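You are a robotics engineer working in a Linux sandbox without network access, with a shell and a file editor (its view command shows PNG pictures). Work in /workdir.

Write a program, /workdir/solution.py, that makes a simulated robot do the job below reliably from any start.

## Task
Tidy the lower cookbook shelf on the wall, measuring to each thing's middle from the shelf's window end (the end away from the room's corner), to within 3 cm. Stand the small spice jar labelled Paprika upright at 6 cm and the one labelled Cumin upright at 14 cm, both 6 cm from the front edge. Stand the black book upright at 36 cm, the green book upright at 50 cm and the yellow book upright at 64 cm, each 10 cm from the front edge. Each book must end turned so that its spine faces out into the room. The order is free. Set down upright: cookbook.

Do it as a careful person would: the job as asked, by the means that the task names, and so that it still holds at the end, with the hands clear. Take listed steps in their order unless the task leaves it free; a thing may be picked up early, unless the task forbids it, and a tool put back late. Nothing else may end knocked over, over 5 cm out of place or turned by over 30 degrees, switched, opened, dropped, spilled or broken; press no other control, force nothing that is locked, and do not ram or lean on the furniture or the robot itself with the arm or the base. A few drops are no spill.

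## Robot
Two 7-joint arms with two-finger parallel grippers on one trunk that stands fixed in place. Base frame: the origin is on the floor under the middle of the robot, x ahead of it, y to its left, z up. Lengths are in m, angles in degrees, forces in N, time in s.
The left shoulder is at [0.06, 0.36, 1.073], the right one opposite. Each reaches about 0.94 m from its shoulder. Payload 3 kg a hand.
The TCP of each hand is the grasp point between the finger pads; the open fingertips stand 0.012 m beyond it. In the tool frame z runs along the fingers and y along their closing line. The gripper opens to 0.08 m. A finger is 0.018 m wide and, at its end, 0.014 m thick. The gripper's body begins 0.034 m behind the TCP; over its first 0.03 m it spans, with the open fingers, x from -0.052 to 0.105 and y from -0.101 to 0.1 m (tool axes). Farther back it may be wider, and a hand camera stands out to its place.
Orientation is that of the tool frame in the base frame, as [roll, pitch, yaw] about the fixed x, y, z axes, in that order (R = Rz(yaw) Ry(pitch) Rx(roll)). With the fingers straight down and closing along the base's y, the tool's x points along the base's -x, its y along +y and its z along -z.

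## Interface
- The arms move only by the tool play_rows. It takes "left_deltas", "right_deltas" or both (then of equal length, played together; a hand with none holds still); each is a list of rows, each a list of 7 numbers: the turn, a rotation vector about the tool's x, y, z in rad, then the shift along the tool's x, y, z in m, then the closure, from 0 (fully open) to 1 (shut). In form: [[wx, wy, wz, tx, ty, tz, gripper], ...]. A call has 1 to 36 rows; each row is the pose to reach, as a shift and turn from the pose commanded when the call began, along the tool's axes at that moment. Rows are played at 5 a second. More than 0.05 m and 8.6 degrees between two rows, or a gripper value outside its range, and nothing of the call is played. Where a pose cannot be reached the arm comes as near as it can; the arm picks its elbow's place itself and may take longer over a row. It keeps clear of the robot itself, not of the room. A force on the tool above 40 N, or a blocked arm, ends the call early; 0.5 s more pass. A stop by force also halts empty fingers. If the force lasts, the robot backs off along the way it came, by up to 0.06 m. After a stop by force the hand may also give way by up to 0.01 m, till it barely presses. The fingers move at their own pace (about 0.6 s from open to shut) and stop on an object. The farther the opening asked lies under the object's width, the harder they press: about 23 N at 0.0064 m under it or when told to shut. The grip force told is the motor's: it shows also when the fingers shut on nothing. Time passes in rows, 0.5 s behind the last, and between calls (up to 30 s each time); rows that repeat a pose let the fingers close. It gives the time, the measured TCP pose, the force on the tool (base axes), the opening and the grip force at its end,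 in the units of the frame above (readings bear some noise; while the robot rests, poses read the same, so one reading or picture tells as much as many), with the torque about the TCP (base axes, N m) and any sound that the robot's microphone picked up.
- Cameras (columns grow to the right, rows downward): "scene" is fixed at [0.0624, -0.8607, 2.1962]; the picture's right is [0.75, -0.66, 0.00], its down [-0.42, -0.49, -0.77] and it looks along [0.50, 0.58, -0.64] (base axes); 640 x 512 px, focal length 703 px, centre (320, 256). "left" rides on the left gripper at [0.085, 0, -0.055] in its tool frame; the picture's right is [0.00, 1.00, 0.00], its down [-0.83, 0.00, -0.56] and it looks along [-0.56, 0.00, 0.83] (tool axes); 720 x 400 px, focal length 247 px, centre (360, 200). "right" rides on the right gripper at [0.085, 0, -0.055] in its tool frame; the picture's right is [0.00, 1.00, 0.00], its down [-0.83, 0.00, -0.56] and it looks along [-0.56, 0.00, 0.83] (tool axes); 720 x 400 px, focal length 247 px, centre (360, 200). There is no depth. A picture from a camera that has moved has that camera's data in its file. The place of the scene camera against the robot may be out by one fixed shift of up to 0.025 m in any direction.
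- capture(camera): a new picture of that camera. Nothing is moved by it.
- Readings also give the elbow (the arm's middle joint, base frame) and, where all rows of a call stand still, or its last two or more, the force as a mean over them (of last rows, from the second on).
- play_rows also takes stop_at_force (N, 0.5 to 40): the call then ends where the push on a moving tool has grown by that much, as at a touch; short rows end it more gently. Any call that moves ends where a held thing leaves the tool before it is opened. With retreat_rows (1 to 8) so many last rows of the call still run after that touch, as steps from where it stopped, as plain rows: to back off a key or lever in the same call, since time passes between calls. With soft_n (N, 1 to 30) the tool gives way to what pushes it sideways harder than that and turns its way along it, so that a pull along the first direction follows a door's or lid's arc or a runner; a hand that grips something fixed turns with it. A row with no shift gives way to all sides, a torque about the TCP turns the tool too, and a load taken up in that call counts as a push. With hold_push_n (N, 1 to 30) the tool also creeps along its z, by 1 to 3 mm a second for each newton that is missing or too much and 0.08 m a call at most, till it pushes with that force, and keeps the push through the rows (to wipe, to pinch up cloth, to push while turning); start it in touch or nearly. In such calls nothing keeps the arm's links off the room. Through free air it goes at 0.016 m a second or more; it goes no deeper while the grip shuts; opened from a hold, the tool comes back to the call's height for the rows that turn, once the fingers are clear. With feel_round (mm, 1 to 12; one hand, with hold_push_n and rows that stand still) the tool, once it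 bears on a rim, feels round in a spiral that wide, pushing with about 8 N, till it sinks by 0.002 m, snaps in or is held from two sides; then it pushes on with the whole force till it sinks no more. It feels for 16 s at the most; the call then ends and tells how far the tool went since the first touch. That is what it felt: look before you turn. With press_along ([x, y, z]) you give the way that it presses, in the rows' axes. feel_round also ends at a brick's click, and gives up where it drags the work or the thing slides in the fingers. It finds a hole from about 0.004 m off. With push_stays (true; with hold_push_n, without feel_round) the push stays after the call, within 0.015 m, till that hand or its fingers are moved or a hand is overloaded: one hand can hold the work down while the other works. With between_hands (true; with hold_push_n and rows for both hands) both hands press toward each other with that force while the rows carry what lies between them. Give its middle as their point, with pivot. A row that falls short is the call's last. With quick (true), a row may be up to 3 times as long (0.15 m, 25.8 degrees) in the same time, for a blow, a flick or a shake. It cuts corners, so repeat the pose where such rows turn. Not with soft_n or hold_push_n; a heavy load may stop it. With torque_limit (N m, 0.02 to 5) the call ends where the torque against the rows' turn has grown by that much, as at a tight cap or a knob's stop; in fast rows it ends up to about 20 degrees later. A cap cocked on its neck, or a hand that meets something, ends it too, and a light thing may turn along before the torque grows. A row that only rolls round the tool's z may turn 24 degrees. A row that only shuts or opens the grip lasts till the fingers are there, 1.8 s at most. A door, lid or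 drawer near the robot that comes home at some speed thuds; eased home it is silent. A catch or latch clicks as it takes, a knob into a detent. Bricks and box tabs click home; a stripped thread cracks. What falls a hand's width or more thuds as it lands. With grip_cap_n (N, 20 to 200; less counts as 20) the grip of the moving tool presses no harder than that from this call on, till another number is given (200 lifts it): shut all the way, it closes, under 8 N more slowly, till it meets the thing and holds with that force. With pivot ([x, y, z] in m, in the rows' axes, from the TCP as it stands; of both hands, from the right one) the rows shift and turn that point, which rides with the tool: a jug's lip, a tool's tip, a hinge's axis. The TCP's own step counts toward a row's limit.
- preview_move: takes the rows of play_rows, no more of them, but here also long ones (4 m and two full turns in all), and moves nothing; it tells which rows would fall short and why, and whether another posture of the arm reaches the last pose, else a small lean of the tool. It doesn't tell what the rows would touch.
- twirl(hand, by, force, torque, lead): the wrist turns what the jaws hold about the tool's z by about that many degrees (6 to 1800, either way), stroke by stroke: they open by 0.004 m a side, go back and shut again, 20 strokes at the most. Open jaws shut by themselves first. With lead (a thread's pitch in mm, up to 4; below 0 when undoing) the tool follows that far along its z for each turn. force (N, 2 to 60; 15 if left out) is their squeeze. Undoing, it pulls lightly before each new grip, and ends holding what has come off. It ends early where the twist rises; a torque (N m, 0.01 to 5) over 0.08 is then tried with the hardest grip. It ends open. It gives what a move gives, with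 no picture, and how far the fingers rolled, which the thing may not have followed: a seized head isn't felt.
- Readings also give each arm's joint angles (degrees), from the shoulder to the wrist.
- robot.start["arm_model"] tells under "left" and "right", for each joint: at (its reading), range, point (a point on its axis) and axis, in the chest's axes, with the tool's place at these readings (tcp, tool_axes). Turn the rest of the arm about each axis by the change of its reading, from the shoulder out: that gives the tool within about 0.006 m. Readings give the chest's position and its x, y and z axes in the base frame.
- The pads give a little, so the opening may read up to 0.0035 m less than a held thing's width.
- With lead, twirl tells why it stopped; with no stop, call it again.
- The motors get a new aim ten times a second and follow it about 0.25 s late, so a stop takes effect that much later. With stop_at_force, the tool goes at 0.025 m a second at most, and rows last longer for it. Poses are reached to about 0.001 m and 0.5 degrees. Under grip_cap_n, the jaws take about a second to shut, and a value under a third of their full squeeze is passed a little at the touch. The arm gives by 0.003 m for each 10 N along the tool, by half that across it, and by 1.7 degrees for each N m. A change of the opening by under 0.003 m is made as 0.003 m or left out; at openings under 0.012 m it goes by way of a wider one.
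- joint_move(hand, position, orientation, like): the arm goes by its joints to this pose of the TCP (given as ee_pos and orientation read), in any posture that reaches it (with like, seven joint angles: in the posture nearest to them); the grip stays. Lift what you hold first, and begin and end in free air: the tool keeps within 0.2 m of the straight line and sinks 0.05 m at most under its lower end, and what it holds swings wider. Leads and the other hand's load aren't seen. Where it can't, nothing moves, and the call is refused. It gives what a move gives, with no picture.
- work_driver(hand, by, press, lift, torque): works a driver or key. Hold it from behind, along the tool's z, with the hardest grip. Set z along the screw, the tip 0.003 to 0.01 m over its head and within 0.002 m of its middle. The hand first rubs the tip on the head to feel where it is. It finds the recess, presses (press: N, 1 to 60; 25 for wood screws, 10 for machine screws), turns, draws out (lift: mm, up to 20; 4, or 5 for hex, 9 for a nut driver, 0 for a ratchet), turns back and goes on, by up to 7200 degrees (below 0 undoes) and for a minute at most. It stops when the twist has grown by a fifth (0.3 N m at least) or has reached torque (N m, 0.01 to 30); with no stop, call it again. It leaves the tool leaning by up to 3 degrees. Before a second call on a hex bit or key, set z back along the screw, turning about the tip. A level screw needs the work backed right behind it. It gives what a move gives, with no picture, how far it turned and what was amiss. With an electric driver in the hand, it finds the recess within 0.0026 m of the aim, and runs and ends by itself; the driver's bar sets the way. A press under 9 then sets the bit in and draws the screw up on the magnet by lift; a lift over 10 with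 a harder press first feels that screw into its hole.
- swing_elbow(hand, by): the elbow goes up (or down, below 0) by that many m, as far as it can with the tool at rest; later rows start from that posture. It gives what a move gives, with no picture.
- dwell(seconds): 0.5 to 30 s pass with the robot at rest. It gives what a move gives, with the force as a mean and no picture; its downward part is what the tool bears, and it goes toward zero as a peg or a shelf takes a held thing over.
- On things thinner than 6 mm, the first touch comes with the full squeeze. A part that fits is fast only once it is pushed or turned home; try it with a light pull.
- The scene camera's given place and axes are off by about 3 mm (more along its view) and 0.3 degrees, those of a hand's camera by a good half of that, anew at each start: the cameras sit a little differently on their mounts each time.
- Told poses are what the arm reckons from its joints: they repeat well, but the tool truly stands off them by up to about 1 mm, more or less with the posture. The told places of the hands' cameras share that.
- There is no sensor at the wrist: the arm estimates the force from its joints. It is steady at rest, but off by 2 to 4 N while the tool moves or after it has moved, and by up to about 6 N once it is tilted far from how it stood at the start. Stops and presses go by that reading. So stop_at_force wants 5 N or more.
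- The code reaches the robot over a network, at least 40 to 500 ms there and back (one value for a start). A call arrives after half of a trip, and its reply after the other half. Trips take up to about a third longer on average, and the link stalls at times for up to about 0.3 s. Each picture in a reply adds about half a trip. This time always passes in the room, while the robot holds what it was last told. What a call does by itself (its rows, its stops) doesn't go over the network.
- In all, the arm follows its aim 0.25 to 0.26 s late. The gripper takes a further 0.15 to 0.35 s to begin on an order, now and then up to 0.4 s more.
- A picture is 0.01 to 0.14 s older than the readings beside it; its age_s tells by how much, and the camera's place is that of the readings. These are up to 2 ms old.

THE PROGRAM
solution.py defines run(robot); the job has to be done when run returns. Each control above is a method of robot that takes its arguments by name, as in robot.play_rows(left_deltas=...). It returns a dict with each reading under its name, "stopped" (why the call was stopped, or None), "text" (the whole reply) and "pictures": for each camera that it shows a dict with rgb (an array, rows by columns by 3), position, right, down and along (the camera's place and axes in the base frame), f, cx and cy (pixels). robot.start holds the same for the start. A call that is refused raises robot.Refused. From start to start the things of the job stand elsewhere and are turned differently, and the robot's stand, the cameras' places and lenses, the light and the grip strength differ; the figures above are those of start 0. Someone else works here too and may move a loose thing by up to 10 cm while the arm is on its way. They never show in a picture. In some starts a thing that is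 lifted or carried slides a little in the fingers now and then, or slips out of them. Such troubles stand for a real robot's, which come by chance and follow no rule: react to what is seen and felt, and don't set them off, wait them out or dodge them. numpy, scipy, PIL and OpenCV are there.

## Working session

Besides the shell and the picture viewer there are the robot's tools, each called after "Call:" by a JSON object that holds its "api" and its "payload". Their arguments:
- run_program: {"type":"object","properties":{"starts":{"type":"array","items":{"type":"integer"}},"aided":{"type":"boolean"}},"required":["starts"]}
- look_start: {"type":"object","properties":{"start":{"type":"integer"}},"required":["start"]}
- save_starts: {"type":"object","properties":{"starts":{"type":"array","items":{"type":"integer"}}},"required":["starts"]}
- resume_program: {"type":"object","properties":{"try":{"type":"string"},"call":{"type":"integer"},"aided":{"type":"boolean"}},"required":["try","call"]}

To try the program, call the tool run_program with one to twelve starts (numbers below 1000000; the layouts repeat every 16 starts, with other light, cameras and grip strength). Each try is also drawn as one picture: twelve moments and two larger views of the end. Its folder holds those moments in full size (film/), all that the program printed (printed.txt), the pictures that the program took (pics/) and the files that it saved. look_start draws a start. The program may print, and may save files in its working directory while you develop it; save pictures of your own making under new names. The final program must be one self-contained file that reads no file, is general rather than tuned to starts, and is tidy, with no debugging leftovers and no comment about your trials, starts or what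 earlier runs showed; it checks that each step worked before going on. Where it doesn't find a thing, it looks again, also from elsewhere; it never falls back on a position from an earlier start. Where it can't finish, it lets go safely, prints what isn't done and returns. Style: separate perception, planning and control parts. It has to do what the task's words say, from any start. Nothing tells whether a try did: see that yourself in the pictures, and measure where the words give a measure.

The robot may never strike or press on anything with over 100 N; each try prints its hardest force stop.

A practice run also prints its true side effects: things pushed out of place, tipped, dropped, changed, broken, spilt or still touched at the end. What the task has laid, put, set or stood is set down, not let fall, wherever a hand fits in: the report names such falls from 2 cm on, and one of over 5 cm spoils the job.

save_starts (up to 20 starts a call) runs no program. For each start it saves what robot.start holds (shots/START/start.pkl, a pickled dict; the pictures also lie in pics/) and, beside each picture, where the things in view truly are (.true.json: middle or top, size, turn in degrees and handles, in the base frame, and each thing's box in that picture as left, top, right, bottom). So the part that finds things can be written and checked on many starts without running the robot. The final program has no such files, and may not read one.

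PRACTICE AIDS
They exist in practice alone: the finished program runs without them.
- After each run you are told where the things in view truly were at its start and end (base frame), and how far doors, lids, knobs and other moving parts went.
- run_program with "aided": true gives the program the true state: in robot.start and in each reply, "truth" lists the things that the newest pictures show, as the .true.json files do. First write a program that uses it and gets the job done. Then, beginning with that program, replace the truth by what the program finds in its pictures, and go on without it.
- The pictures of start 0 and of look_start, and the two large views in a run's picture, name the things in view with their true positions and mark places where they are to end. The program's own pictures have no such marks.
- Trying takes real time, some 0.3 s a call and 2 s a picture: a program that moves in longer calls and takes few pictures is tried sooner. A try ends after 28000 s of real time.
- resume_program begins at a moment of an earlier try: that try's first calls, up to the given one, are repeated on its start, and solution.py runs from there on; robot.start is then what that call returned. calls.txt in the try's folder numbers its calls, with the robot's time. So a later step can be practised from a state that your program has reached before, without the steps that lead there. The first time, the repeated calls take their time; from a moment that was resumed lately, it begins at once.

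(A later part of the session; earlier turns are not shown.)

```bash
cd /workdir; ls; ls runs; wc -l src/* dev/*; cat src/a_model.py
```

```text
dev
pics
runs
shots
solution.py
src
start0
view
003_start5
004_start0
005_start0
006_start5
007_start5
008_start5
  113 src/a_model.py
  465 src/c_plan.py
  186 src/d_control.py
   25 dev/aid_world.py
   18 dev/common.py
   32 dev/ctl.py
   26 dev/e1.py
   31 dev/e2.py
   17 dev/e3.py
   57 dev/kin.py
   29 dev/spheres.py
   19 dev/t1.py
   10 dev/t2.py
    6 dev/t3.py
   35 dev/t4.py
   15 dev/t5.py
   22 dev/t6.py
   41 dev/trace.py
 1147 total
"""Tidy the lower cookbook shelf: two spice jars and three books go to their places.

Things are described in the shelf frame: its origin is the corner of the shelf's top at the
window end of the front edge, x runs to the wall, y along the shelf and z up.
"""
import itertools
from dataclasses import dataclass, replace

import cv2
import numpy as np
from scipy.spatial.transform import Rotation

# ======================================================================================
# The job and the room (metres)
# ======================================================================================

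SHELF_DEPTH, SHELF_LENGTH, SHELF_THICKNESS = 0.22, 0.88, 0.022
SHELF_HEIGHT = 1.16      # of the lower shelf's top above the floor
SHELF_SPACING = 0.36     # from the lower shelf's top to the upper one's
HANDS = ("left", "right")


@dataclass(frozen=True, eq=False)
class Thing:
    """A jar or a book. Its frame sits in its middle, z up; a book's spine faces along -x."""
    name: str
    is_jar: bool
    size: tuple
    colour: str
    goal: tuple              # (from the front edge, from the window end)
    pose: np.ndarray = None

    @property
    def half(self):
        return np.array(self.size) / 2

    def at(self, pose):
        return replace(self, pose=pose)

    def standing(self, x, y, yaw=0.0):
        """The pose of this thing when it stands on the shelf at that place."""
        return transform((x, y, self.half[2]), turn(yaw=yaw))


THINGS = (
    Thing("paprika jar", True, (0.044, 0.044, 0.104), "red", (0.06, 0.06)),
    Thing("cumin jar", True, (0.044, 0.044, 0.104), "green", (0.06, 0.14)),
    Thing("black book", False, (0.16, 0.036, 0.20), "black", (0.10, 0.36)),
    Thing("green book", False, (0.15, 0.034, 0.21), "green", (0.10, 0.50)),
    Thing("yellow book", False, (0.17, 0.036, 0.22), "yellow", (0.10, 0.64)),
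)


# ======================================================================================
# Geometry
# ======================================================================================

def turn(roll=0.0, pitch=0.0, yaw=0.0):
    return Rotation.from_euler("xyz", (roll, pitch, yaw), degrees=True).as_matrix()


def transform(position=(0, 0, 0), rotation=np.eye(3)):
    pose = np.eye(4)
    pose[:3, :3], pose[:3, 3] = rotation, position
    return pose


def shifted(pose, by):
    return transform(by) @ pose


def apply(pose, points):
    """Points (..., n, 3) carried by one pose or by a stack of poses."""
    return points @ np.swapaxes(pose[..., :3, :3], -1, -2) + pose[..., None, :3, 3]


def unit(vectors):
    return vectors / np.maximum(np.linalg.norm(vectors, axis=-1, keepdims=True), 1e-12)


def heading(pose):
    return np.degrees(np.arctan2(pose[1, 0], pose[0, 0]))


def tilt(pose):
    return np.degrees(np.arccos(np.clip(pose[2, 2], -1, 1)))


def grid(*axes):
    return np.stack(np.meshgrid(*axes, indexing="ij"), -1).reshape(-1, len(axes))


def interpolate(waypoints, step, angle_step):
    """Poses along straight lines through the waypoints, the first waypoint included."""
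    poses = [waypoints[0]]
    for a, b in zip(waypoints, waypoints[1:]):
        shift = b[:3, 3] - a[:3, 3]
        spin = Rotation.from_matrix(b[:3, :3] @ a[:3, :3].T).as_rotvec()
        count = max(1.0, np.linalg.norm(shift) / step, np.degrees(np.linalg.norm(spin)) / angle_step)
        shares = np.linspace(0, 1, int(np.ceil(count - 1e-6)) + 1)[1:]
        rotations = Rotation.from_rotvec(shares[:, None] * spin).as_matrix() @ a[:3, :3]
        poses += [transform(a[:3, 3] + s * shift, r) for s, r in zip(shares, rotations)]
    return np.array(poses)


def box_surface(low, high, spacing):
    """Points all over the surface of a box."""
    low, high = np.array(low, float), np.array(high, float)
    counts = np.ceil((high - low) / spacing).astype(int) + 1
    points = grid(*(np.linspace(a, b, n) for a, b, n in zip(low, high, counts)))
    return points[(np.isclose(points, low) | np.isclose(points, high)).any(1)]
```

```bash
cd /workdir; cat src/c_plan.py
```

```text
# ======================================================================================
# Planning
# ======================================================================================

FULL_OPENING = 0.08
CAMERA_IN_TOOL = np.array([0.085, 0.0, -0.055])
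CAMERA_LEAN = 34.0       # degrees between a hand camera's view and the fingers
LIFT = 0.012             # things are carried this high, so that a slip does no harm
STANDOFF = 0.03          # how far the hand stays in front of the shelf between two jobs
MIN_HAND_GAP, GOOD_HAND_GAP = 0.003, 0.009
MIN_ARM_GAP, GOOD_ARM_GAP = 0.008, 0.04

# The fixed surroundings, as (low corner, high corner) in the shelf frame.
BOARD = ((0, 0, -SHELF_THICKNESS), (SHELF_DEPTH, SHELF_LENGTH, 0))
FURNITURE = (
    ((0, 0, SHELF_SPACING - SHELF_THICKNESS), (SHELF_DEPTH, SHELF_LENGTH, SHELF_SPACING + 0.12)),
    ((SHELF_DEPTH, -2, -2), (1, 3, 2)),                   # wall
    ((0.04, 0.02, 0.27), (SHELF_DEPTH, 0.06, 0.34)),      # brackets of the upper shelf
    ((0.13, 0.02, 0.20), (SHELF_DEPTH, 0.06, 0.27)),
    ((0.04, 0.82, 0.27), (SHELF_DEPTH, 0.86, 0.34)),
    ((0.13, 0.82, 0.20), (SHELF_DEPTH, 0.86, 0.27)),
    ((-2, 0.9, -2), (1, 3, -0.2)),                        # counters and what stands on them
    ((-2, 1.16, -2), (1, 3, 0.2)),
    ((-0.45, -2, -2), (1, 0.05, -0.1)),
    ((-0.45, -2, -2), (1, -0.3, 0.15)),
)


def tool_rotation(pitch, yaw=0.0, camera_up=True):
    """Fingers pointing at the wall, dipped by pitch, swung by yaw and closing level."""
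    level = np.array([[0.0, 0.0, 1.0], [0.0, -1.0, 0.0], [1.0, 0.0, 0.0]])
    return turn(0.0 if camera_up else 180.0, pitch, yaw) @ level


class HandShape:
    """Points on the surface of a hand, in the tool frame."""

    def __init__(self, spacing):
        self.body = np.vstack([
            box_surface((-0.021, -0.102, -0.06), (0.021, 0.102, -0.034), spacing),
            box_surface((-0.034, -0.102, -0.10), (0.034, 0.102, -0.06), 2 * spacing),
            box_surface((0.03, -0.008, -0.085), (0.07, 0.008, -0.06), spacing),
            box_surface((0.068, -0.018, -0.088), (0.108, 0.018, -0.045), spacing),
        ])
        finger = box_surface((-0.0105, 0, -0.034), (0.0105, 0.014, 0.012), spacing)
        finger[:, 1] *= np.interp(finger[:, 2], (-0.034, -0.004), (1.9, 1.0))
        self.finger = finger

    def points(self, opening):
        finger = self.finger + (0, opening / 2, 0)
        return np.vstack([self.body, finger, finger * (1, -1, 1)])


FINE_HAND, ROUGH_HAND = HandShape(0.009), HandShape(0.035)


def box_distance(points, half):
    outside = np.abs(points) - half
    return np.linalg.norm(np.maximum(outside, 0), axis=-1) + np.minimum(outside.max(-1), 0)


def thing_distance(points, thing):
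    local = (points - thing.pose[:3, 3]) @ thing.pose[:3, :3]
    if thing.is_jar:
        return box_distance(np.stack([np.hypot(local[..., 0], local[..., 1]), local[..., 2]], -1),
                            thing.half[1:])
    return box_distance(local, thing.half)


def distance(points, things=(), boxes=(BOARD,) + FURNITURE, far=0.03):
    """Signed distance from each point to the nearest of these things and boxes, up to far."""
    flat = points.reshape(-1, 3)
    nearest = np.full(len(flat), far)
    x, y, z = np.ascontiguousarray(flat.T)

    def around(middle, half):
        (x0, y0, z0), (x1, y1, z1) = middle - half - far, middle + half + far
        return np.flatnonzero((x > x0) & (x < x1) & (y > y0) & (y < y1) & (z > z0) & (z < z1))

    for low, high in np.array(boxes, float).reshape(-1, 2, 3):
        middle, half = (low + high) / 2, (high - low) / 2
        near = around(middle, half)
        nearest[near] = np.minimum(nearest[near], box_distance(flat[near] - middle, half))
    for thing in things:
        near = around(thing.pose[:3, 3], np.abs(thing.pose[:3, :3]) @ thing.half)
        nearest[near] = np.minimum(nearest[near], thing_distance(flat[near], thing))
    return nearest.reshape(points.shape[:-1])


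def skin(thing):
    """Points on the surface of a thing, in its own frame."""
    if not thing.is_jar:
        return box_surface(-thing.half, thing.half, 0.018)
    angle, z = grid(np.linspace(0, 2 * np.pi, 16, endpoint=False), np.linspace(-1, 1, 6)).T
    return np.stack([np.cos(angle), np.sin(angle), z], -1) * thing.half


def shortfall(value, wanted):
    return np.maximum(0.0, 1.0 - value / wanted) ** 2


class Arm:
    """Kinematics and bulk of one arm in the base frame. Postures come in stacks, in radians."""

    def __init__(self, reading, hand):
        model = reading["arm_model"][hand]
        chest = transform(reading["chest position"],
                          Rotation.from_matrix(np.array(reading["chest axes"]).T).as_matrix())
        self.rest = np.radians(model["at"])
        self.low, self.high = np.radians(model["range"]).T
        self.points = apply(chest, np.array(model["point"]))
        self.axes = unit(np.array(model["axis"]) @ chest[:3, :3].T)
        self.rest_tool = chest @ transform(
            model["tcp"], Rotation.from_matrix(np.array(model["tool_axes"]).T).as_matrix())
        self.cross = np.array([np.cross(np.eye(3), axis) for axis in self.axes])
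        self.shoulder = self.points[1]
        self.ball_links, self.ball_centres, self.ball_radii = map(np.array, zip(*self._bulk()))

    def _bulk(self):
        """Balls (link, centre, radius) that cover the arm in its rest posture."""
        upper = unit(self.points[2] - self.shoulder)
        elbow, wrist, flange = self.points[[3, 4, 6]]
        fore = self.axes[4] * np.sign(self.axes[4] @ (wrist - elbow))
        bulge = self.axes[5] * np.sign(self.axes[0, 2])
        _, y, z = self.rest_tool[:3, :3].T
        balls = [(1, self.shoulder + d * upper, 0.065) for d in (0.18, 0.26)]
        balls += [(2, elbow + d * self.axes[3], 0.062) for d in (-0.055, 0.055)]
        balls += [(3, wrist - d * fore, 0.062) for d in (0.32, 0.26, 0.2)]
        balls += [(4, wrist - d * fore + side * bulge, radius) for d, side, radius in
                  ((0.14, 0.05, 0.045), (0.075, 0.075, 0.045), (0.0, 0.075, 0.055))]
        balls += [(5, wrist, 0.055)] + [(5, flange - d * z, 0.048) for d in (0.145, 0.09, 0.04)]
        balls += [(6, flange - 0.025 * z + d * y, 0.036) for d in (-0.06, 0.06)]
        return balls

    def _links(self, postures):
        angles = (np.atleast_2d(postures) - self.rest)[..., None, None]
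        joints = np.tile(np.eye(4), (len(angles), 7, 1, 1))
        spin = np.eye(3) + np.sin(angles) * self.cross + (1 - np.cos(angles)) * (self.cross @ self.cross)
        joints[..., :3, :3] = spin
        joints[..., :3, 3] = self.points - (spin @ self.points[..., None])[..., 0]
        for i in range(1, 7):
            joints[:, i] = joints[:, i - 1] @ joints[:, i]
        return joints

    def _tool_and_jacobian(self, postures):
        links = self._links(postures)
        tool = links[:, 6] @ self.rest_tool
        axes = (links[..., :3, :3] @ self.axes[..., None])[..., 0]
        levers = tool[:, None, :3, 3] - apply(links, self.points[:, None])[:, :, 0]
        return tool, np.concatenate([np.cross(axes, levers), axes / 4], 2).transpose(0, 2, 1)

    def tool(self, postures):
        return self._links(postures)[:, 6] @ self.rest_tool

    def balls(self, postures):
        return apply(self._links(postures)[:, self.ball_links], self.ball_centres[:, None])[:, :, 0]

    def slack(self, postures):
        """Degrees left to the nearest joint limit."""
        return np.degrees(np.minimum(postures - self.low, self.high - postures).min(-1))

    def agility(self, postures):
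        """Near zero where the tool can no longer move in some direction."""
        return np.linalg.svd(self._tool_and_jacobian(postures)[1], compute_uv=False)[:, -1]

    def solve(self, targets, seeds, rounds, centring=0.0):
        """Postures near the seeds, and whether they reach the targets. Centring eases the joints."""
        postures = np.array(seeds, float)
        middle, span = (self.low + self.high) / 2, (self.high - self.low) / 2
        for left in range(rounds, -1, -1):
            tool, jacobian = self._tool_and_jacobian(postures)
            spin = Rotation.from_matrix(targets[:, :3, :3] @ tool[:, :3, :3].transpose(0, 2, 1))
            error = np.hstack([targets[:, :3, 3] - tool[:, :3, 3], spin.as_rotvec() / 4])
            if left == 0:
                return postures, np.linalg.norm(error, axis=1) < 0.001
            off_middle = (postures - middle) / span
            drift = -(0.04 * off_middle + 0.25 * off_middle ** 7) * centring * (left > 3)
            rest = error[..., None] - jacobian @ drift[..., None]
            damped = jacobian @ jacobian.transpose(0, 2, 1) + 2e-4 * np.eye(6)
            step = drift + (jacobian.transpose(0, 2, 1) @ np.linalg.solve(damped, rest))[..., 0]
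            step /= np.maximum(1.0, np.abs(step).max(1, keepdims=True) / 0.4)
            postures = np.clip(postures + step, self.low + 0.03, self.high - 0.03)


@dataclass(frozen=True, eq=False)
class Route:
    """One way to move a thing, and the tool poses that follow from it."""
    thing: Thing
    grip: np.ndarray         # the tool's pose in the thing's frame
    target: np.ndarray       # the thing's pose once it is set down
    play: float = 0.024      # by how much the fingers open wider than the thing to go round it
    lane: tuple = None       # None for straight across, else (x, lift) to carry it at

    @property
    def opening(self):
        return self.thing.size[1] + self.play

    @property
    def release_opening(self):
        return self.thing.size[1] + 0.016

    @property
    def entry(self):
        return way_out(self.thing.pose @ self.grip)[::-1]

    @property
    def exit(self):
        return way_out(self.target @ self.grip)

    @property
    def carry(self):
        grasp, release = self.thing.pose @ self.grip, self.target @ self.grip
        tools = [grasp, shifted(grasp, (0, 0, LIFT))]
        if self.lane is not None:
            x, lift = self.lane
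            tools += [shifted(grasp, (x - self.thing.pose[0, 3], 0, lift)),
                      shifted(release, (x - self.target[0, 3], 0, lift))]
        return tools + [shifted(release, (self._swing(release), 0, LIFT)), release]

    def _swing(self, release):
        """A lifted book swings in the grip and trails its far corner: it is lowered round that."""
        if self.thing.is_jar:
            return 0.0
        return LIFT * release[2, 3] / (self.thing.half[0] - self.grip[0, 3])

    def waypoints(self):
        return self.entry + self.carry[1:] + self.exit[1:]

    def carry_gap(self, waypoints, others):
        """The least gap that the hand and its load leave along these tool poses."""
        tools = interpolate(waypoints, 0.02, 6)
        load = apply(tools @ np.linalg.inv(self.grip), skin(self.thing))
        return min(distance(load, others, FURNITURE).min(), hand_gap(waypoints, self.thing.size[1], others))

    def settled(self, others):
        """(route, cost) with the opening and lane that suit the neighbours best, or None."""
        def gap_cost(gap):
            return 2 * shortfall(gap, GOOD_HAND_GAP) if gap >= MIN_HAND_GAP else np.inf

        def cheapest(choices, gap_of):
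            best, best_cost = None, np.inf
            for choice, cost in choices:
                if cost < best_cost and (cost := cost + gap_cost(gap_of(choice))) < best_cost:
                    best, best_cost = choice, cost
            return best, best_cost

        route, entry_cost = cheapest(
            [(replace(self, play=play), cost) for play, cost in ((0.026, 0.0), (0.02, 0.1), (0.013, 0.4))],
            lambda choice: hand_gap(choice.entry, choice.opening, others))
        exit_cost = gap_cost(hand_gap(self.exit, self.release_opening, others))
        if not np.isfinite(entry_cost + exit_cost):
            return None
        route, carry_cost = cheapest([(replace(route, lane=lane), cost) for lane, cost in lanes(self.thing)],
                                     lambda choice: choice.carry_gap(choice.carry, others))
        return route and (route, max(entry_cost, exit_cost) + carry_cost)


def way_out(tool):
    """From a grasp straight back till the fingers are free, then out in front of the shelf."""
    fingers = tool[:3, 2]
    free = shifted(tool, -0.055 * fingers)
    deepest = apply(free, ROUGH_HAND.points(FULL_OPENING))[:, 0].max()
    outward = np.array([-1.0, 0.0, -fingers[2]])
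    return [tool, free, shifted(free, max(0.0, STANDOFF + deepest) * outward)]


def hand_gap(waypoints, opening, others):
    return distance(apply(interpolate(waypoints, 0.015, 6), FINE_HAND.points(opening)), others).min()


def lanes(thing):
    """(lane, cost): straight across, along the shelf, and as a last resort before or over things."""
    if thing.is_jar:
        return [(None, 0.0), ((0.035, LIFT), 0.4), ((0.1, LIFT), 0.4), ((0.17, LIFT), 0.6),
                ((-0.02, LIFT), 3.0), ((0.06, 0.13), 3.0)]
    return [(None, 0.0), ((thing.half[0], LIFT), 0.05), ((thing.half[0] - 0.025, LIFT), 0.5)]


def jar_grips(jar):
    """(grip, cost) from many sides for a standing jar, taken by its body under the lid."""
    for (pitch, height), yaw in itertools.product(((12, 0.064), (22, 0.068)), range(-75, 76, 15)):
        rotation = tool_rotation(pitch, yaw)
        tool = transform(jar.pose[:3, 3] * (1, 1, 0) + (0, 0, height) - 0.003 * rotation[:, 2], rotation)
        yield np.linalg.inv(jar.pose) @ tool, abs(yaw) / 150 + pitch / 200


def book_grips(book):
    """(grip, cost) over the spine. Low and deep is best: the book swings least in such a grip."""
    body = FINE_HAND.body[np.abs(FINE_HAND.body[:, 1]) < 0.03]
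    top = book.size[2]
    styles = [(0, True, 0.1), (8, True, 0.1), (15, True, top - 0.06), (22, True, top - 0.045),
              (30, True, top - 0.04), (10, False, 0.13), (22, False, 0.14), (28, False, top - 0.03),
              (34, False, top - 0.022), (40, False, top - 0.018)]
    for pitch, camera_up, height in styles:
        rotation = tool_rotation(pitch, 0, camera_up)
        grips = {depth: transform((depth - book.half[0], 0, height - book.half[2]), rotation)
                 for depth in np.arange(0.029, 0.01, -0.002)}
        clear = [depth for depth, grip in grips.items()
                 if box_distance(apply(grip, body), book.half).min() > 0.004]
        for depth in clear[:7:3]:
            yield grips[depth], (0.03 - depth) * 30 + (height - 0.1) * 6 + 0.3 * (not camera_up)


def routes(thing, place):
    """(route, cost) for all ways to hold a thing and stand it at a place, the most natural first."""
    found = []
    for grip, cost in (jar_grips if thing.is_jar else book_grips)(thing):
        if thing.is_jar:
            fingers = (thing.pose @ grip)[:3, 2]
            spin = heading(thing.pose) - np.degrees(np.arctan2(fingers[1], fingers[0]))
            found += [(Route(thing, grip, thing.standing(*place, spin + yaw)), cost + abs(yaw) / 100)
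                      for yaw in (-25, 0, 25)]
        else:
            found.append((Route(thing, grip, thing.standing(*place)), cost))
    return sorted(found, key=lambda pair: pair[1])


@dataclass(frozen=True, eq=False)
class Plan:
    """A way through the air for one hand, and the route that begins at its end."""
    hand: str
    cost: float
    postures: np.ndarray     # that the arm should pass through on the way
    route: Route = None


class Planner:
    """Chooses hands, grips, viewpoints and ways through the air. It moves nothing."""

    def __init__(self, start):
        self.arms = {hand: Arm(start, hand) for hand in HANDS}
        self.random = np.random.default_rng(0)
        mast = [(-0.18, 0.0, z, 0.04) for z in np.arange(0.8, 1.5, 0.06)] + [(-0.16, 0.0, 1.56, 0.1)]
        feet = [(*(arm.shoulder - (0, 0, d)), 0.095) for arm in self.arms.values() for d in (0, 0.12, 0.24)]
        self.trunk = np.array(mast + feet)

    def arm_gap(self, hand, stack, world, postures, with_hand):
        """For each posture of a stack, its gap to the room, the things and the rest of the robot."""
        arm, idle = self.arms[hand], next(other for other in HANDS if other != hand)
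        shape = ROUGH_HAND.points(FULL_OPENING)
        balls, tools = arm.balls(stack), arm.tool(stack)
        to_shelf = np.linalg.inv(world.shelf)
        gap = (distance(apply(to_shelf, balls), world.known(), far=0.12) - arm.ball_radii).min(1)
        if with_hand:
            gap = np.minimum(gap, distance(apply(to_shelf @ tools, shape), world.known(), far=0.06).min(1))
        palm = np.array([(0, y, -0.065) for y in (-0.07, 0, 0.07)] + [(0.085, 0, -0.065), (0, 0, -0.015)])
        centres = np.concatenate([balls, apply(tools, palm)], 1)
        radii = np.append(arm.ball_radii, np.full(len(palm), 0.04))
        idle_centres = np.vstack([self.arms[idle].balls(postures[idle])[0],
                                  apply(self.arms[idle].tool(postures[idle])[0], palm)])
        fixed = np.vstack([self.trunk, np.column_stack([idle_centres, radii])])
        links = np.append(arm.ball_links, np.full(len(palm), 6))
        near, far = links <= 1, links >= 5
        apart = np.linalg.norm(centres[:, ~near, None] - fixed[:, :3], axis=-1) - radii[~near, None] - fixed[:, 3]
        folded = (np.linalg.norm(centres[:, near, None] - centres[:, None, far], axis=-1)
                  - radii[near, None] - radii[far])
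        return np.minimum(gap, np.minimum(apart.min((1, 2)), folded.min((1, 2))))

    def _strain(self, hand, stack, world, postures, with_hand):
        """How awkward each posture is, and its gap."""
        arm, gap = self.arms[hand], self.arm_gap(hand, stack, world, postures, with_hand)
        return (3 * shortfall(arm.slack(stack), 30) + 2 * shortfall(gap, GOOD_ARM_GAP)
                + 4 * shortfall(arm.agility(stack), 0.09)), gap

    def follow(self, hand, stack, paths, world, postures):
        """The worst strain of each posture on its path of tool poses, infinite where it cannot
        follow. The arm follows rows with the least joint motion, as is done here."""
        worst = np.zeros(len(stack))
        alive = np.arange(len(stack))
        for step in range(max(map(len, paths))):
            targets = world.shelf @ np.array([paths[i][min(step, len(paths[i]) - 1)] for i in alive])
            after, good = self.arms[hand].solve(targets, stack, 5)
            strain, gap = self._strain(hand, after, world, postures, False)
            good &= (gap > MIN_ARM_GAP) & (np.abs(after - stack).max(1) < 0.5)
            worst[alive] = np.where(good, np.maximum(worst[alive], strain), np.inf)
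            alive, stack = alive[good], after[good]
            if not good.any():
                break
        return worst

    def _openings(self, hand, paths, world, postures, seeds):
        """(cost, index of the path, posture) for postures in which the paths can be begun."""
        arm = self.arms[hand]
        owner = np.repeat(np.arange(len(paths)), seeds)
        stack = 0.6 * self.random.uniform(arm.low, arm.high, (len(owner), 7)) + 0.2 * (arm.low + arm.high)
        stack[:, [0, 2]] = postures[hand][[0, 2]] + self.random.normal(0, 0.4, (len(owner), 2))
        stack[::seeds] = postures[hand]
        centring = self.random.uniform(0, 1, (len(owner), 1)) ** 2
        stack, good = arm.solve(world.shelf @ np.array([paths[i][0] for i in owner]), stack, 45, centring)
        good &= self.arm_gap(hand, stack, world, postures, True) > MIN_ARM_GAP
        if not good.any():
            return []
        owner, stack = owner[good], stack[good]
        cost = self.follow(hand, stack, [paths[i] for i in owner], world, postures)
        cost += 0.1 * np.linalg.norm(stack - postures[hand], axis=1) + 0.1 * stack[:, 2] ** 2
        return [entry for entry in zip(cost, owner, stack) if np.isfinite(entry[0])]

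    def _approach(self, hand, goal, path, world, postures, tries=48):
        """The best (cost, postures) from where the arm is to the start of a path, or None.
        Curves toward the goal posture only suggest the tool's way; the arm is made to track it."""
        arm, start = self.arms[hand], postures[hand]
        span = np.abs(goal - start).max()
        shares = np.linspace(0, 1, int(span / 0.12) + 8)[1:, None, None]
        bends = self.random.normal(0, 1, (tries, 7)) * np.linspace(0, 0.25 + 0.25 * span, tries)[:, None]
        curves = start + shares * (goal - start) + 4 * shares * (1 - shares) * bends
        ends = np.array([start, goal])
        start_gap, goal_gap = self.arm_gap(hand, ends, world, postures, True)
        trail, worst = np.tile(start, (tries, 1, 1)), np.zeros(tries)
        good = np.ones(tries, bool)
        for share, curve in zip(shares.ravel(), curves):
            stack, reached = arm.solve(arm.tool(curve), trail[:, -1], 5)
            strain, gap = self._strain(hand, stack, world, postures, True)
            needed = min(0.02, min(start_gap + 0.03 * share, goal_gap + 0.03 * (1 - share)) - 0.008)
            good &= reached & (gap > needed) & (np.abs(stack - trail[:, -1]).max(1) < 0.4)
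            trail, worst = np.concatenate([trail, stack[:, None]], 1), np.maximum(worst, strain)
        if not good.any():
            return None
        trail, worst = trail[good], worst[good]
        cost = (self.follow(hand, trail[:, -1], [path] * len(trail), world, postures) + 0.4 * worst
                + 0.1 * np.linalg.norm(np.diff(trail, axis=1), axis=2).sum(1) + 0.1 * trail[:, -1, 2] ** 2)
        return (cost.min(), trail[cost.argmin(), 1:]) if np.isfinite(cost.min()) else None

    def _plans(self, hand, jobs, world, postures, seeds, wanted=4):
        """Plans for the most promising of some jobs, each a (cost, path of tool poses, route)."""
        openings = self._openings(hand, [path for _, path, _ in jobs], world, postures, seeds)
        plans, tried = [], []
        for _, i, goal in sorted(openings, key=lambda entry: entry[0] + jobs[entry[1]][0]):
            if len(plans) == wanted or len(tried) == 3 * wanted:
                break
            if all(np.abs(goal - other).max() > (0.5 if i == j else 0.15) for j, other in tried):
                tried.append((i, goal))
                cost, path, route = jobs[i]
                if found := self._approach(hand, goal, path, world, postures):
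                    plans.append(Plan(hand, cost + found[0], found[1], route))
        return plans

    def moves(self, name, place, world, postures, parked, batch=14):
        """Plans that stand a thing at a place while the other arm is parked, the best first."""
        others, plans = world.known(but=name), []
        candidates = routes(world.things[name], place)
        for first in range(0, len(candidates), batch):
            if any(plan.cost < candidates[first][1] + 0.8 for plan in plans):
                break
            settled = [(route.settled(others), cost) for route, cost in candidates[first:first + batch]]
            jobs = [(cost + found[1], interpolate(found[0].waypoints(), 0.05, 12), found[0])
                    for found, cost in settled if found]
            for hand in HANDS if jobs else ():
                plans += self._plans(hand, jobs, world, {**parked, hand: postures[hand]}, seeds=20)
        return sorted(plans, key=lambda plan: plan.cost)

    def views(self, hand, eye_y, aim_y, world, postures):
        """Plans that bring a hand's camera before the shelf near eye_y, looking at aim_y."""
        jobs = []
        for back, aside, up, camera_up in itertools.product(
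                (0.2, 0.26, 0.32), (-0.12, 0.0, 0.12), (0.2, 0.26, 0.32), (True, False)):
            eye = np.array([-back, eye_y + aside, up])
            sight = unit(np.array([0.06, aim_y, 0.06]) - eye)
            lean = 4 - CAMERA_LEAN if camera_up else CAMERA_LEAN - 10
            rotation = tool_rotation(np.degrees(np.arcsin(-sight[2])) + lean,
                                     np.degrees(np.arctan2(sight[1], sight[0])), camera_up)
            cost = 3 * abs(back - 0.26) + 4 * abs(aside) + 3 * abs(up - 0.26) + 0.4 * (not camera_up)
            jobs.append((cost, [transform(eye - rotation @ CAMERA_IN_TOOL, rotation)], None))
        return sorted(self._plans(hand, jobs, world, postures, seeds=6, wanted=6), key=lambda plan: plan.cost)
```

```bash
cd /workdir; cat src/d_control.py; cat dev/aid_world.py; cat dev/trace.py; cat dev/common.py
```

```text
# ======================================================================================
# Control
# ======================================================================================

ROWS_PER_CALL = 34
WATCH = {"left": (0.72, 0.6), "right": (0.1, 0.25)}   # where a parked hand stands and looks (y)
PLACE_TOLERANCE, TURN_TOLERANCE = 0.014, 8.0


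class Trouble(Exception):
    """A step did not work."""


class Body:
    """The robot's controls and its latest readings, in the base frame."""

    def __init__(self, robot):
        self.robot, self.reading = robot, robot.start
        self.aims = {hand: self.opening(hand) for hand in HANDS}

    def tool(self, hand):
        return transform(self.reading[f"{hand}_ee_pos"], turn(*self.reading[f"{hand}_orientation"]))

    def opening(self, hand):
        return self.reading[f"{hand}_grip_width"]

    def force(self, hand):
        return np.array(self.reading[f"{hand}_contact_force"])

    def postures(self):
        return {hand: np.radians(self.reading[f"{hand}_joint angles"]) for hand in HANDS}

    def picture(self, camera):
        return self.robot.capture(camera=camera)["pictures"][camera]

    def _rows(self, hand, tools):
        steps = np.linalg.inv(self.tool(hand)) @ tools
        closure = np.full(len(steps), np.clip(1 - self.aims[hand] / FULL_OPENING, 0, 1))
        rows = np.column_stack([Rotation.from_matrix(steps[:, :3, :3]).as_rotvec(), steps[:, :3, 3], closure])
        return {f"{hand}_deltas": rows.tolist()}

    def preview(self, hand, waypoints):
        tools = interpolate([self.tool(hand), *waypoints], 0.06, 15)[1:ROWS_PER_CALL]
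        return self.robot.preview_move(**self._rows(hand, tools))

    def glide(self, hand, waypoints, force=None, step=0.012, angle_step=4):
        """Follows straight lines through the waypoints. Returns why it stopped early, or None."""
        tools = interpolate([self.tool(hand), *waypoints], step, angle_step)[1:]
        guard = {"stop_at_force": force} if force else {}
        for part in np.array_split(tools, -(-len(tools) // ROWS_PER_CALL)):
            self.reading = self.robot.play_rows(**self._rows(hand, part), **guard)
            if self.reading["stopped"]:
                return self.reading["stopped"]
        if np.linalg.norm(self.tool(hand)[:3, 3] - tools[-1, :3, 3]) > 0.008:
            return "fell short"
        return None

    def set_fingers(self, hand, opening):
        self.aims[hand] = opening
        self.reading = self.robot.play_rows(**self._rows(hand, np.array([self.tool(hand)] * 3)))


def misplacement(thing):
    """How far a thing is from its goal, in units of what is good enough."""
    off = np.linalg.norm(thing.pose[:2, 3] - thing.goal) / PLACE_TOLERANCE
    turned = 0.0 if thing.is_jar else abs(heading(thing.pose)) / TURN_TOLERANCE
    return max(off, turned, tilt(thing.pose) / TURN_TOLERANCE)


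class Tidier:
    """Does the job: look, choose a move, make it, check it."""

    def __init__(self, robot):
        self.body, self.planner, self.world = Body(robot), Planner(robot.start), World()
        self.parked = {}

    def look(self, *cameras, held=None):
        self.world.update([self.body.picture(camera) for camera in cameras], held)

    def glide(self, hand, waypoints, **limits):
        return self.body.glide(hand, [self.world.shelf @ tool for tool in waypoints], **limits)

    def travel(self, plan):
        """Takes an empty hand through free air, as long as the arm keeps to the planned postures."""
        arm = self.planner.arms[plan.hand]
        for leg in np.array_split(plan.postures, -(-len(plan.postures) // 8)):
            if stopped := self.body.glide(plan.hand, arm.tool(leg), step=0.04, angle_step=8):
                raise Trouble(stopped)
            print('      dev', np.degrees(np.abs(self.body.postures()[plan.hand] - leg[-1]).max()).round())
            if np.abs(self.body.postures()[plan.hand] - leg[-1]).max() > 0.3:
                raise Trouble(f"the {plan.hand} arm took another posture")

    def is_parked(self, hand):
        return hand in self.parked and np.abs(self.body.postures()[hand] - self.parked[hand]).max() < 0.1

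    def park(self, hand):
        if not self.is_parked(hand):
            self.travel(self.planner.views(hand, *WATCH[hand], self.world, self.body.postures())[0])
            self.parked[hand] = self.body.postures()[hand]

    def survey(self):
        self.world.find_shelf(self.body.reading["pictures"])
        for hand in ("right", "left"):
            self.park(hand)
        self.look(*HANDS)

    def recheck(self, hand, route):
        """Looks again, and fits the route to where things are now."""
        self.look(hand)
        thing = self.world.things[route.thing.name]
        if np.linalg.norm(thing.pose[:3, 3] - route.thing.pose[:3, 3]) > 0.015:
            raise Trouble(f"the {thing.name} has moved")
        settled = replace(route, thing=thing).settled(self.world.known(but=thing.name))
        if settled is None:
            raise Trouble(f"something is in the way of the {thing.name}")
        return settled[0]

    def pick_up(self, hand, route):
        route = self.recheck(hand, route)
        self.body.set_fingers(hand, route.opening)
        self.body.preview(hand, [self.world.shelf @ tool for tool in route.waypoints()])
        if stopped := self.glide(hand, route.entry[:2]):
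            raise Trouble(stopped)
        route = self.recheck(hand, route)
        if stopped := self.glide(hand, route.entry[1:], force=9):
            raise Trouble(stopped)
        route = self.recheck(hand, route)
        self.body.set_fingers(hand, 0.0)
        if abs(self.body.opening(hand) - route.thing.size[1]) > 0.005:
            raise Trouble(f"the fingers missed the {route.thing.name}")
        return route

    def carry(self, hand, route):
        stopped = self.glide(hand, route.carry[1:2], step=0.004)
        tools = interpolate(route.carry[1:-1], 0.02, 6)
        for leg in np.array_split(tools, -(-len(tools) // 7)):
            if stopped:
                raise Trouble(stopped)
            self.look(hand, held=route.thing.name)
            stopped = self.glide(hand, leg, force=14)
        if stopped:
            raise Trouble(stopped)
        self.look(hand, held=route.thing.name)
        self.glide(hand, [shifted(route.carry[-1], (0, 0, -0.002))], force=7 if route.thing.is_jar else 18)

    def move(self, plan):
        hand, route = plan.hand, plan.route
        idle = next(other for other in HANDS if other != hand)
        if not self.is_parked(idle):
            return self.park(idle)
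        try:
            self.travel(plan)
            route = self.pick_up(hand, route)
            self.carry(hand, route)
        except Trouble as trouble:
            print(trouble)
            self.look(hand)
        if self.body.aims[hand] == 0:
            self.body.set_fingers(hand, route.release_opening)
        tool = np.linalg.inv(self.world.shelf) @ self.body.tool(hand)
        if tool[0, 3] > -0.03:
            self.glide(hand, way_out(tool)[1:], force=10)
        self.look(hand)

    def run(self):
        self.survey()
        for _ in range(20):
            pending = [thing for thing in self.world.known() if misplacement(thing) > 1]
            if not pending:
                for hand in HANDS:
                    self.park(hand)
                self.look(*HANDS)
                if all(misplacement(thing) <= 1 for thing in self.world.known()):
                    return
            for thing in pending:
                plans = self.planner.moves(thing.name, thing.goal, self.world, self.body.postures(), self.parked)
                if plans:
                    self.move(plans[0])
                    break
            else:
                print("no plan")
                return


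def run(robot):
    Tidier(robot).run()
import json as _json, time as _time, warnings as _w
_w.simplefilter('ignore')
LOG=[]; TRUTH={}; STATE={}
def _true_things(truth, shelf):
    out={}
    for t in truth:
        if 'centre' not in t or 'size' not in t: continue
        name=t['name']
        if name=='cookbook': name={0.2:'black book',0.21:'green book',0.22:'yellow book'}.get(t['size'][2])
        if name in [T.name for T in THINGS]:
            p=apply(np.linalg.inv(shelf),np.array([t['centre']]))[0]
            out[name]=(p,(t['yaw']+90-heading(shelf)+180)%360-180,t['tilt'])
    return out
class World:
    def __init__(s): s.things={t.name:t for t in THINGS}
    def known(s,but=None): return [t for n,t in s.things.items() if n!=but and t.pose is not None]
    def find_shelf(s,pics):
        t=[t for t in STATE['start']['truth'] if t['name']=='lower cookbook shelf'][0]
        s.shelf=STATE['shelf']=transform(t['top'],turn(yaw=t['yaw']-90))@transform((-0.11,-0.44,0)); s.take(STATE['start']['truth'])
    def take(s,truth):
        for n,(p,yaw,tl) in _true_things(truth,s.shelf).items():
            T=s.things[n]
            s.things[n]=T.at(transform((p[0],p[1],p[2]+(0.003 if T.is_jar else 0)),turn(pitch=tl,yaw=0 if T.is_jar else yaw)))
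    def update(s,pics,held):
        for p in pics: s.take(p['truth'])


class _Spy:
    def __init__(s,r):
        s.r=r; s.start=r.start; s.Refused=r.Refused; s.last=r.start; s.n=0; s.seen={}; STATE['start']=r.start
        for t in r.start.get('truth',[]):
            if t['name']=='lower cookbook shelf': STATE['shelf']=transform(t['top'],turn(yaw=t['yaw']-90))@transform((-0.11,-0.44,0))
    def __getattr__(s,k):
        def f(**kw):
            try: rep=getattr(s.r,k)(**kw)
            except s.Refused as e:
                print('   REFUSED',k,e); raise
            s.n+=1
            if k=='capture':
                c=kw['camera']; p=rep['pictures'][c]; p['truth']=rep.get('truth',[])
                LOG.append(dict(n=s.n,cam=c,pos=list(map(float,p['position'])),truth=p['truth'],t=s.last['t'],w=s.last.get(c+'_grip_width'),gf=s.last.get(c+'_grip_force')))
                _json.dump(LOG,open('log.json','w'))
                ch=[]
                for n,(q,yaw,tl) in (_true_things(p['truth'],STATE['shelf']) if p['truth'] else {}).items():
                    v='%s(%.3f %.3f %.3f y%.0f t%.0f)'%(n,*q,yaw,tl)
                    o=s.seen.get(n)
                    if o is None or np.abs(o[0]-q).max()>0.0015 or abs(o[2]-tl)>0: ch.append(v); s.seen[n]=(q,yaw,tl)
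                print('   %d pic'%s.n,c,*ch)
            elif k=='preview_move': print('   %d preview'%s.n,rep['text'][:400])
            else:
                s.last=rep; h=kw.get('hand') or ('left' if 'left_deltas' in kw else 'right')
                P=np.array(rep[h+'_ee_pos']); P=apply(np.linalg.inv(STATE['shelf']),P[None])[0] if 'shelf' in STATE else P
                ex=' like-err %.0f'%np.abs(np.array(kw['like'])-rep[h+'_joint angles']).max() if 'like' in kw else ''
                snd=[v for a,v in rep.items() if 'sound' in a or 'heard' in a]
                print('   %d'%s.n,k[:5],h,'t%.0f'%rep['t'],'(%.3f %.3f %.3f)'%tuple(P),'F',rep[h+'_contact_force'],'w',rep[h+'_grip_width'],rep[h+'_grip_force'],[round(v) for v in rep[h+'_joint angles']],ex,(rep['stopped'] or '')[:150],*snd)
            return rep
        return f
_move=Tidier.move
def _mv(s,plan,*a,**k):
    r=plan.route; g=r.entry[-1]
    print('MOVE',r.thing.name,plan.hand,'cost %.2f pitch %.0f yaw %.0f up %s z %.3f depth %.3f'%(plan.cost,np.degrees(np.arcsin(-g[2,2])),np.degrees(np.arctan2(g[1,2],g[0,2])),g[2,0]>0,g[2,3],r.grip[0,3]+r.thing.half[0]),r.lane,'to',r.target[:2,3].round(3))
    return _move(s,plan,*a,**k)
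Tidier.move=_mv
_run=run
def run(robot):
    t=_time.time(); _run(_Spy(robot)); print('END cpu %.0f real %.0f'%(_time.process_time(),_time.time()-t))
import sys,pickle,json,glob,os; sys.path[:0]=['/workdir/dev','/workdir/src']
import numpy as np, cv2
from a_model import transform, turn, apply
SH={0:(0.74,-0.01,0),1:(0.79,0.04,0),2:(0.74,-0.01,0),3:(0.69,-0.01,0),4:(0.74,-0.01,0),5:(0.4596,0.4455,45),6:(0.64,-0.01,0),7:(0.74,0.09,0),8:(0.79,0.04,0),9:(0.84,-0.01,0),10:(0.69,-0.01,0),11:(0.74,0.09,0),12:(0.84,-0.01,0),13:(0.64,-0.01,0),14:(0.74,-0.01,0),15:(0.74,-0.01,0)}
def true_shelf(i):
    x,y,a=SH[i%16]; return transform((x,y,1.16),turn(yaw=a))@transform((-0.11,-0.44,0))
def load(i): return pickle.load(open(f'/workdir/shots/{i}/start.pkl','rb'))
def proj(p,X):
    d=X-p['position']; z=d@p['along']
    return np.stack([p['cx']+p['f']*(d@p['right'])/z,p['cy']+p['f']*(d@p['down'])/z],-1),z
def draw_box(im,p,S,lo,hi,col,k=1):
    import itertools
    C=np.array(list(itertools.product(*zip(lo,hi))))
    for i in range(8):
        for j in range(i):
            if bin(i^j).count('1')==1:
                uv,z=proj(p,apply(S,np.linspace(C[i],C[j],40))); uv=(uv[z>0.03]+0.5)*k-0.5
                if len(uv)>1: cv2.polylines(im,[np.round(np.clip(uv,-5000,5000)*16).astype(np.int32)],False,col,1,cv2.LINE_AA,4)
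```

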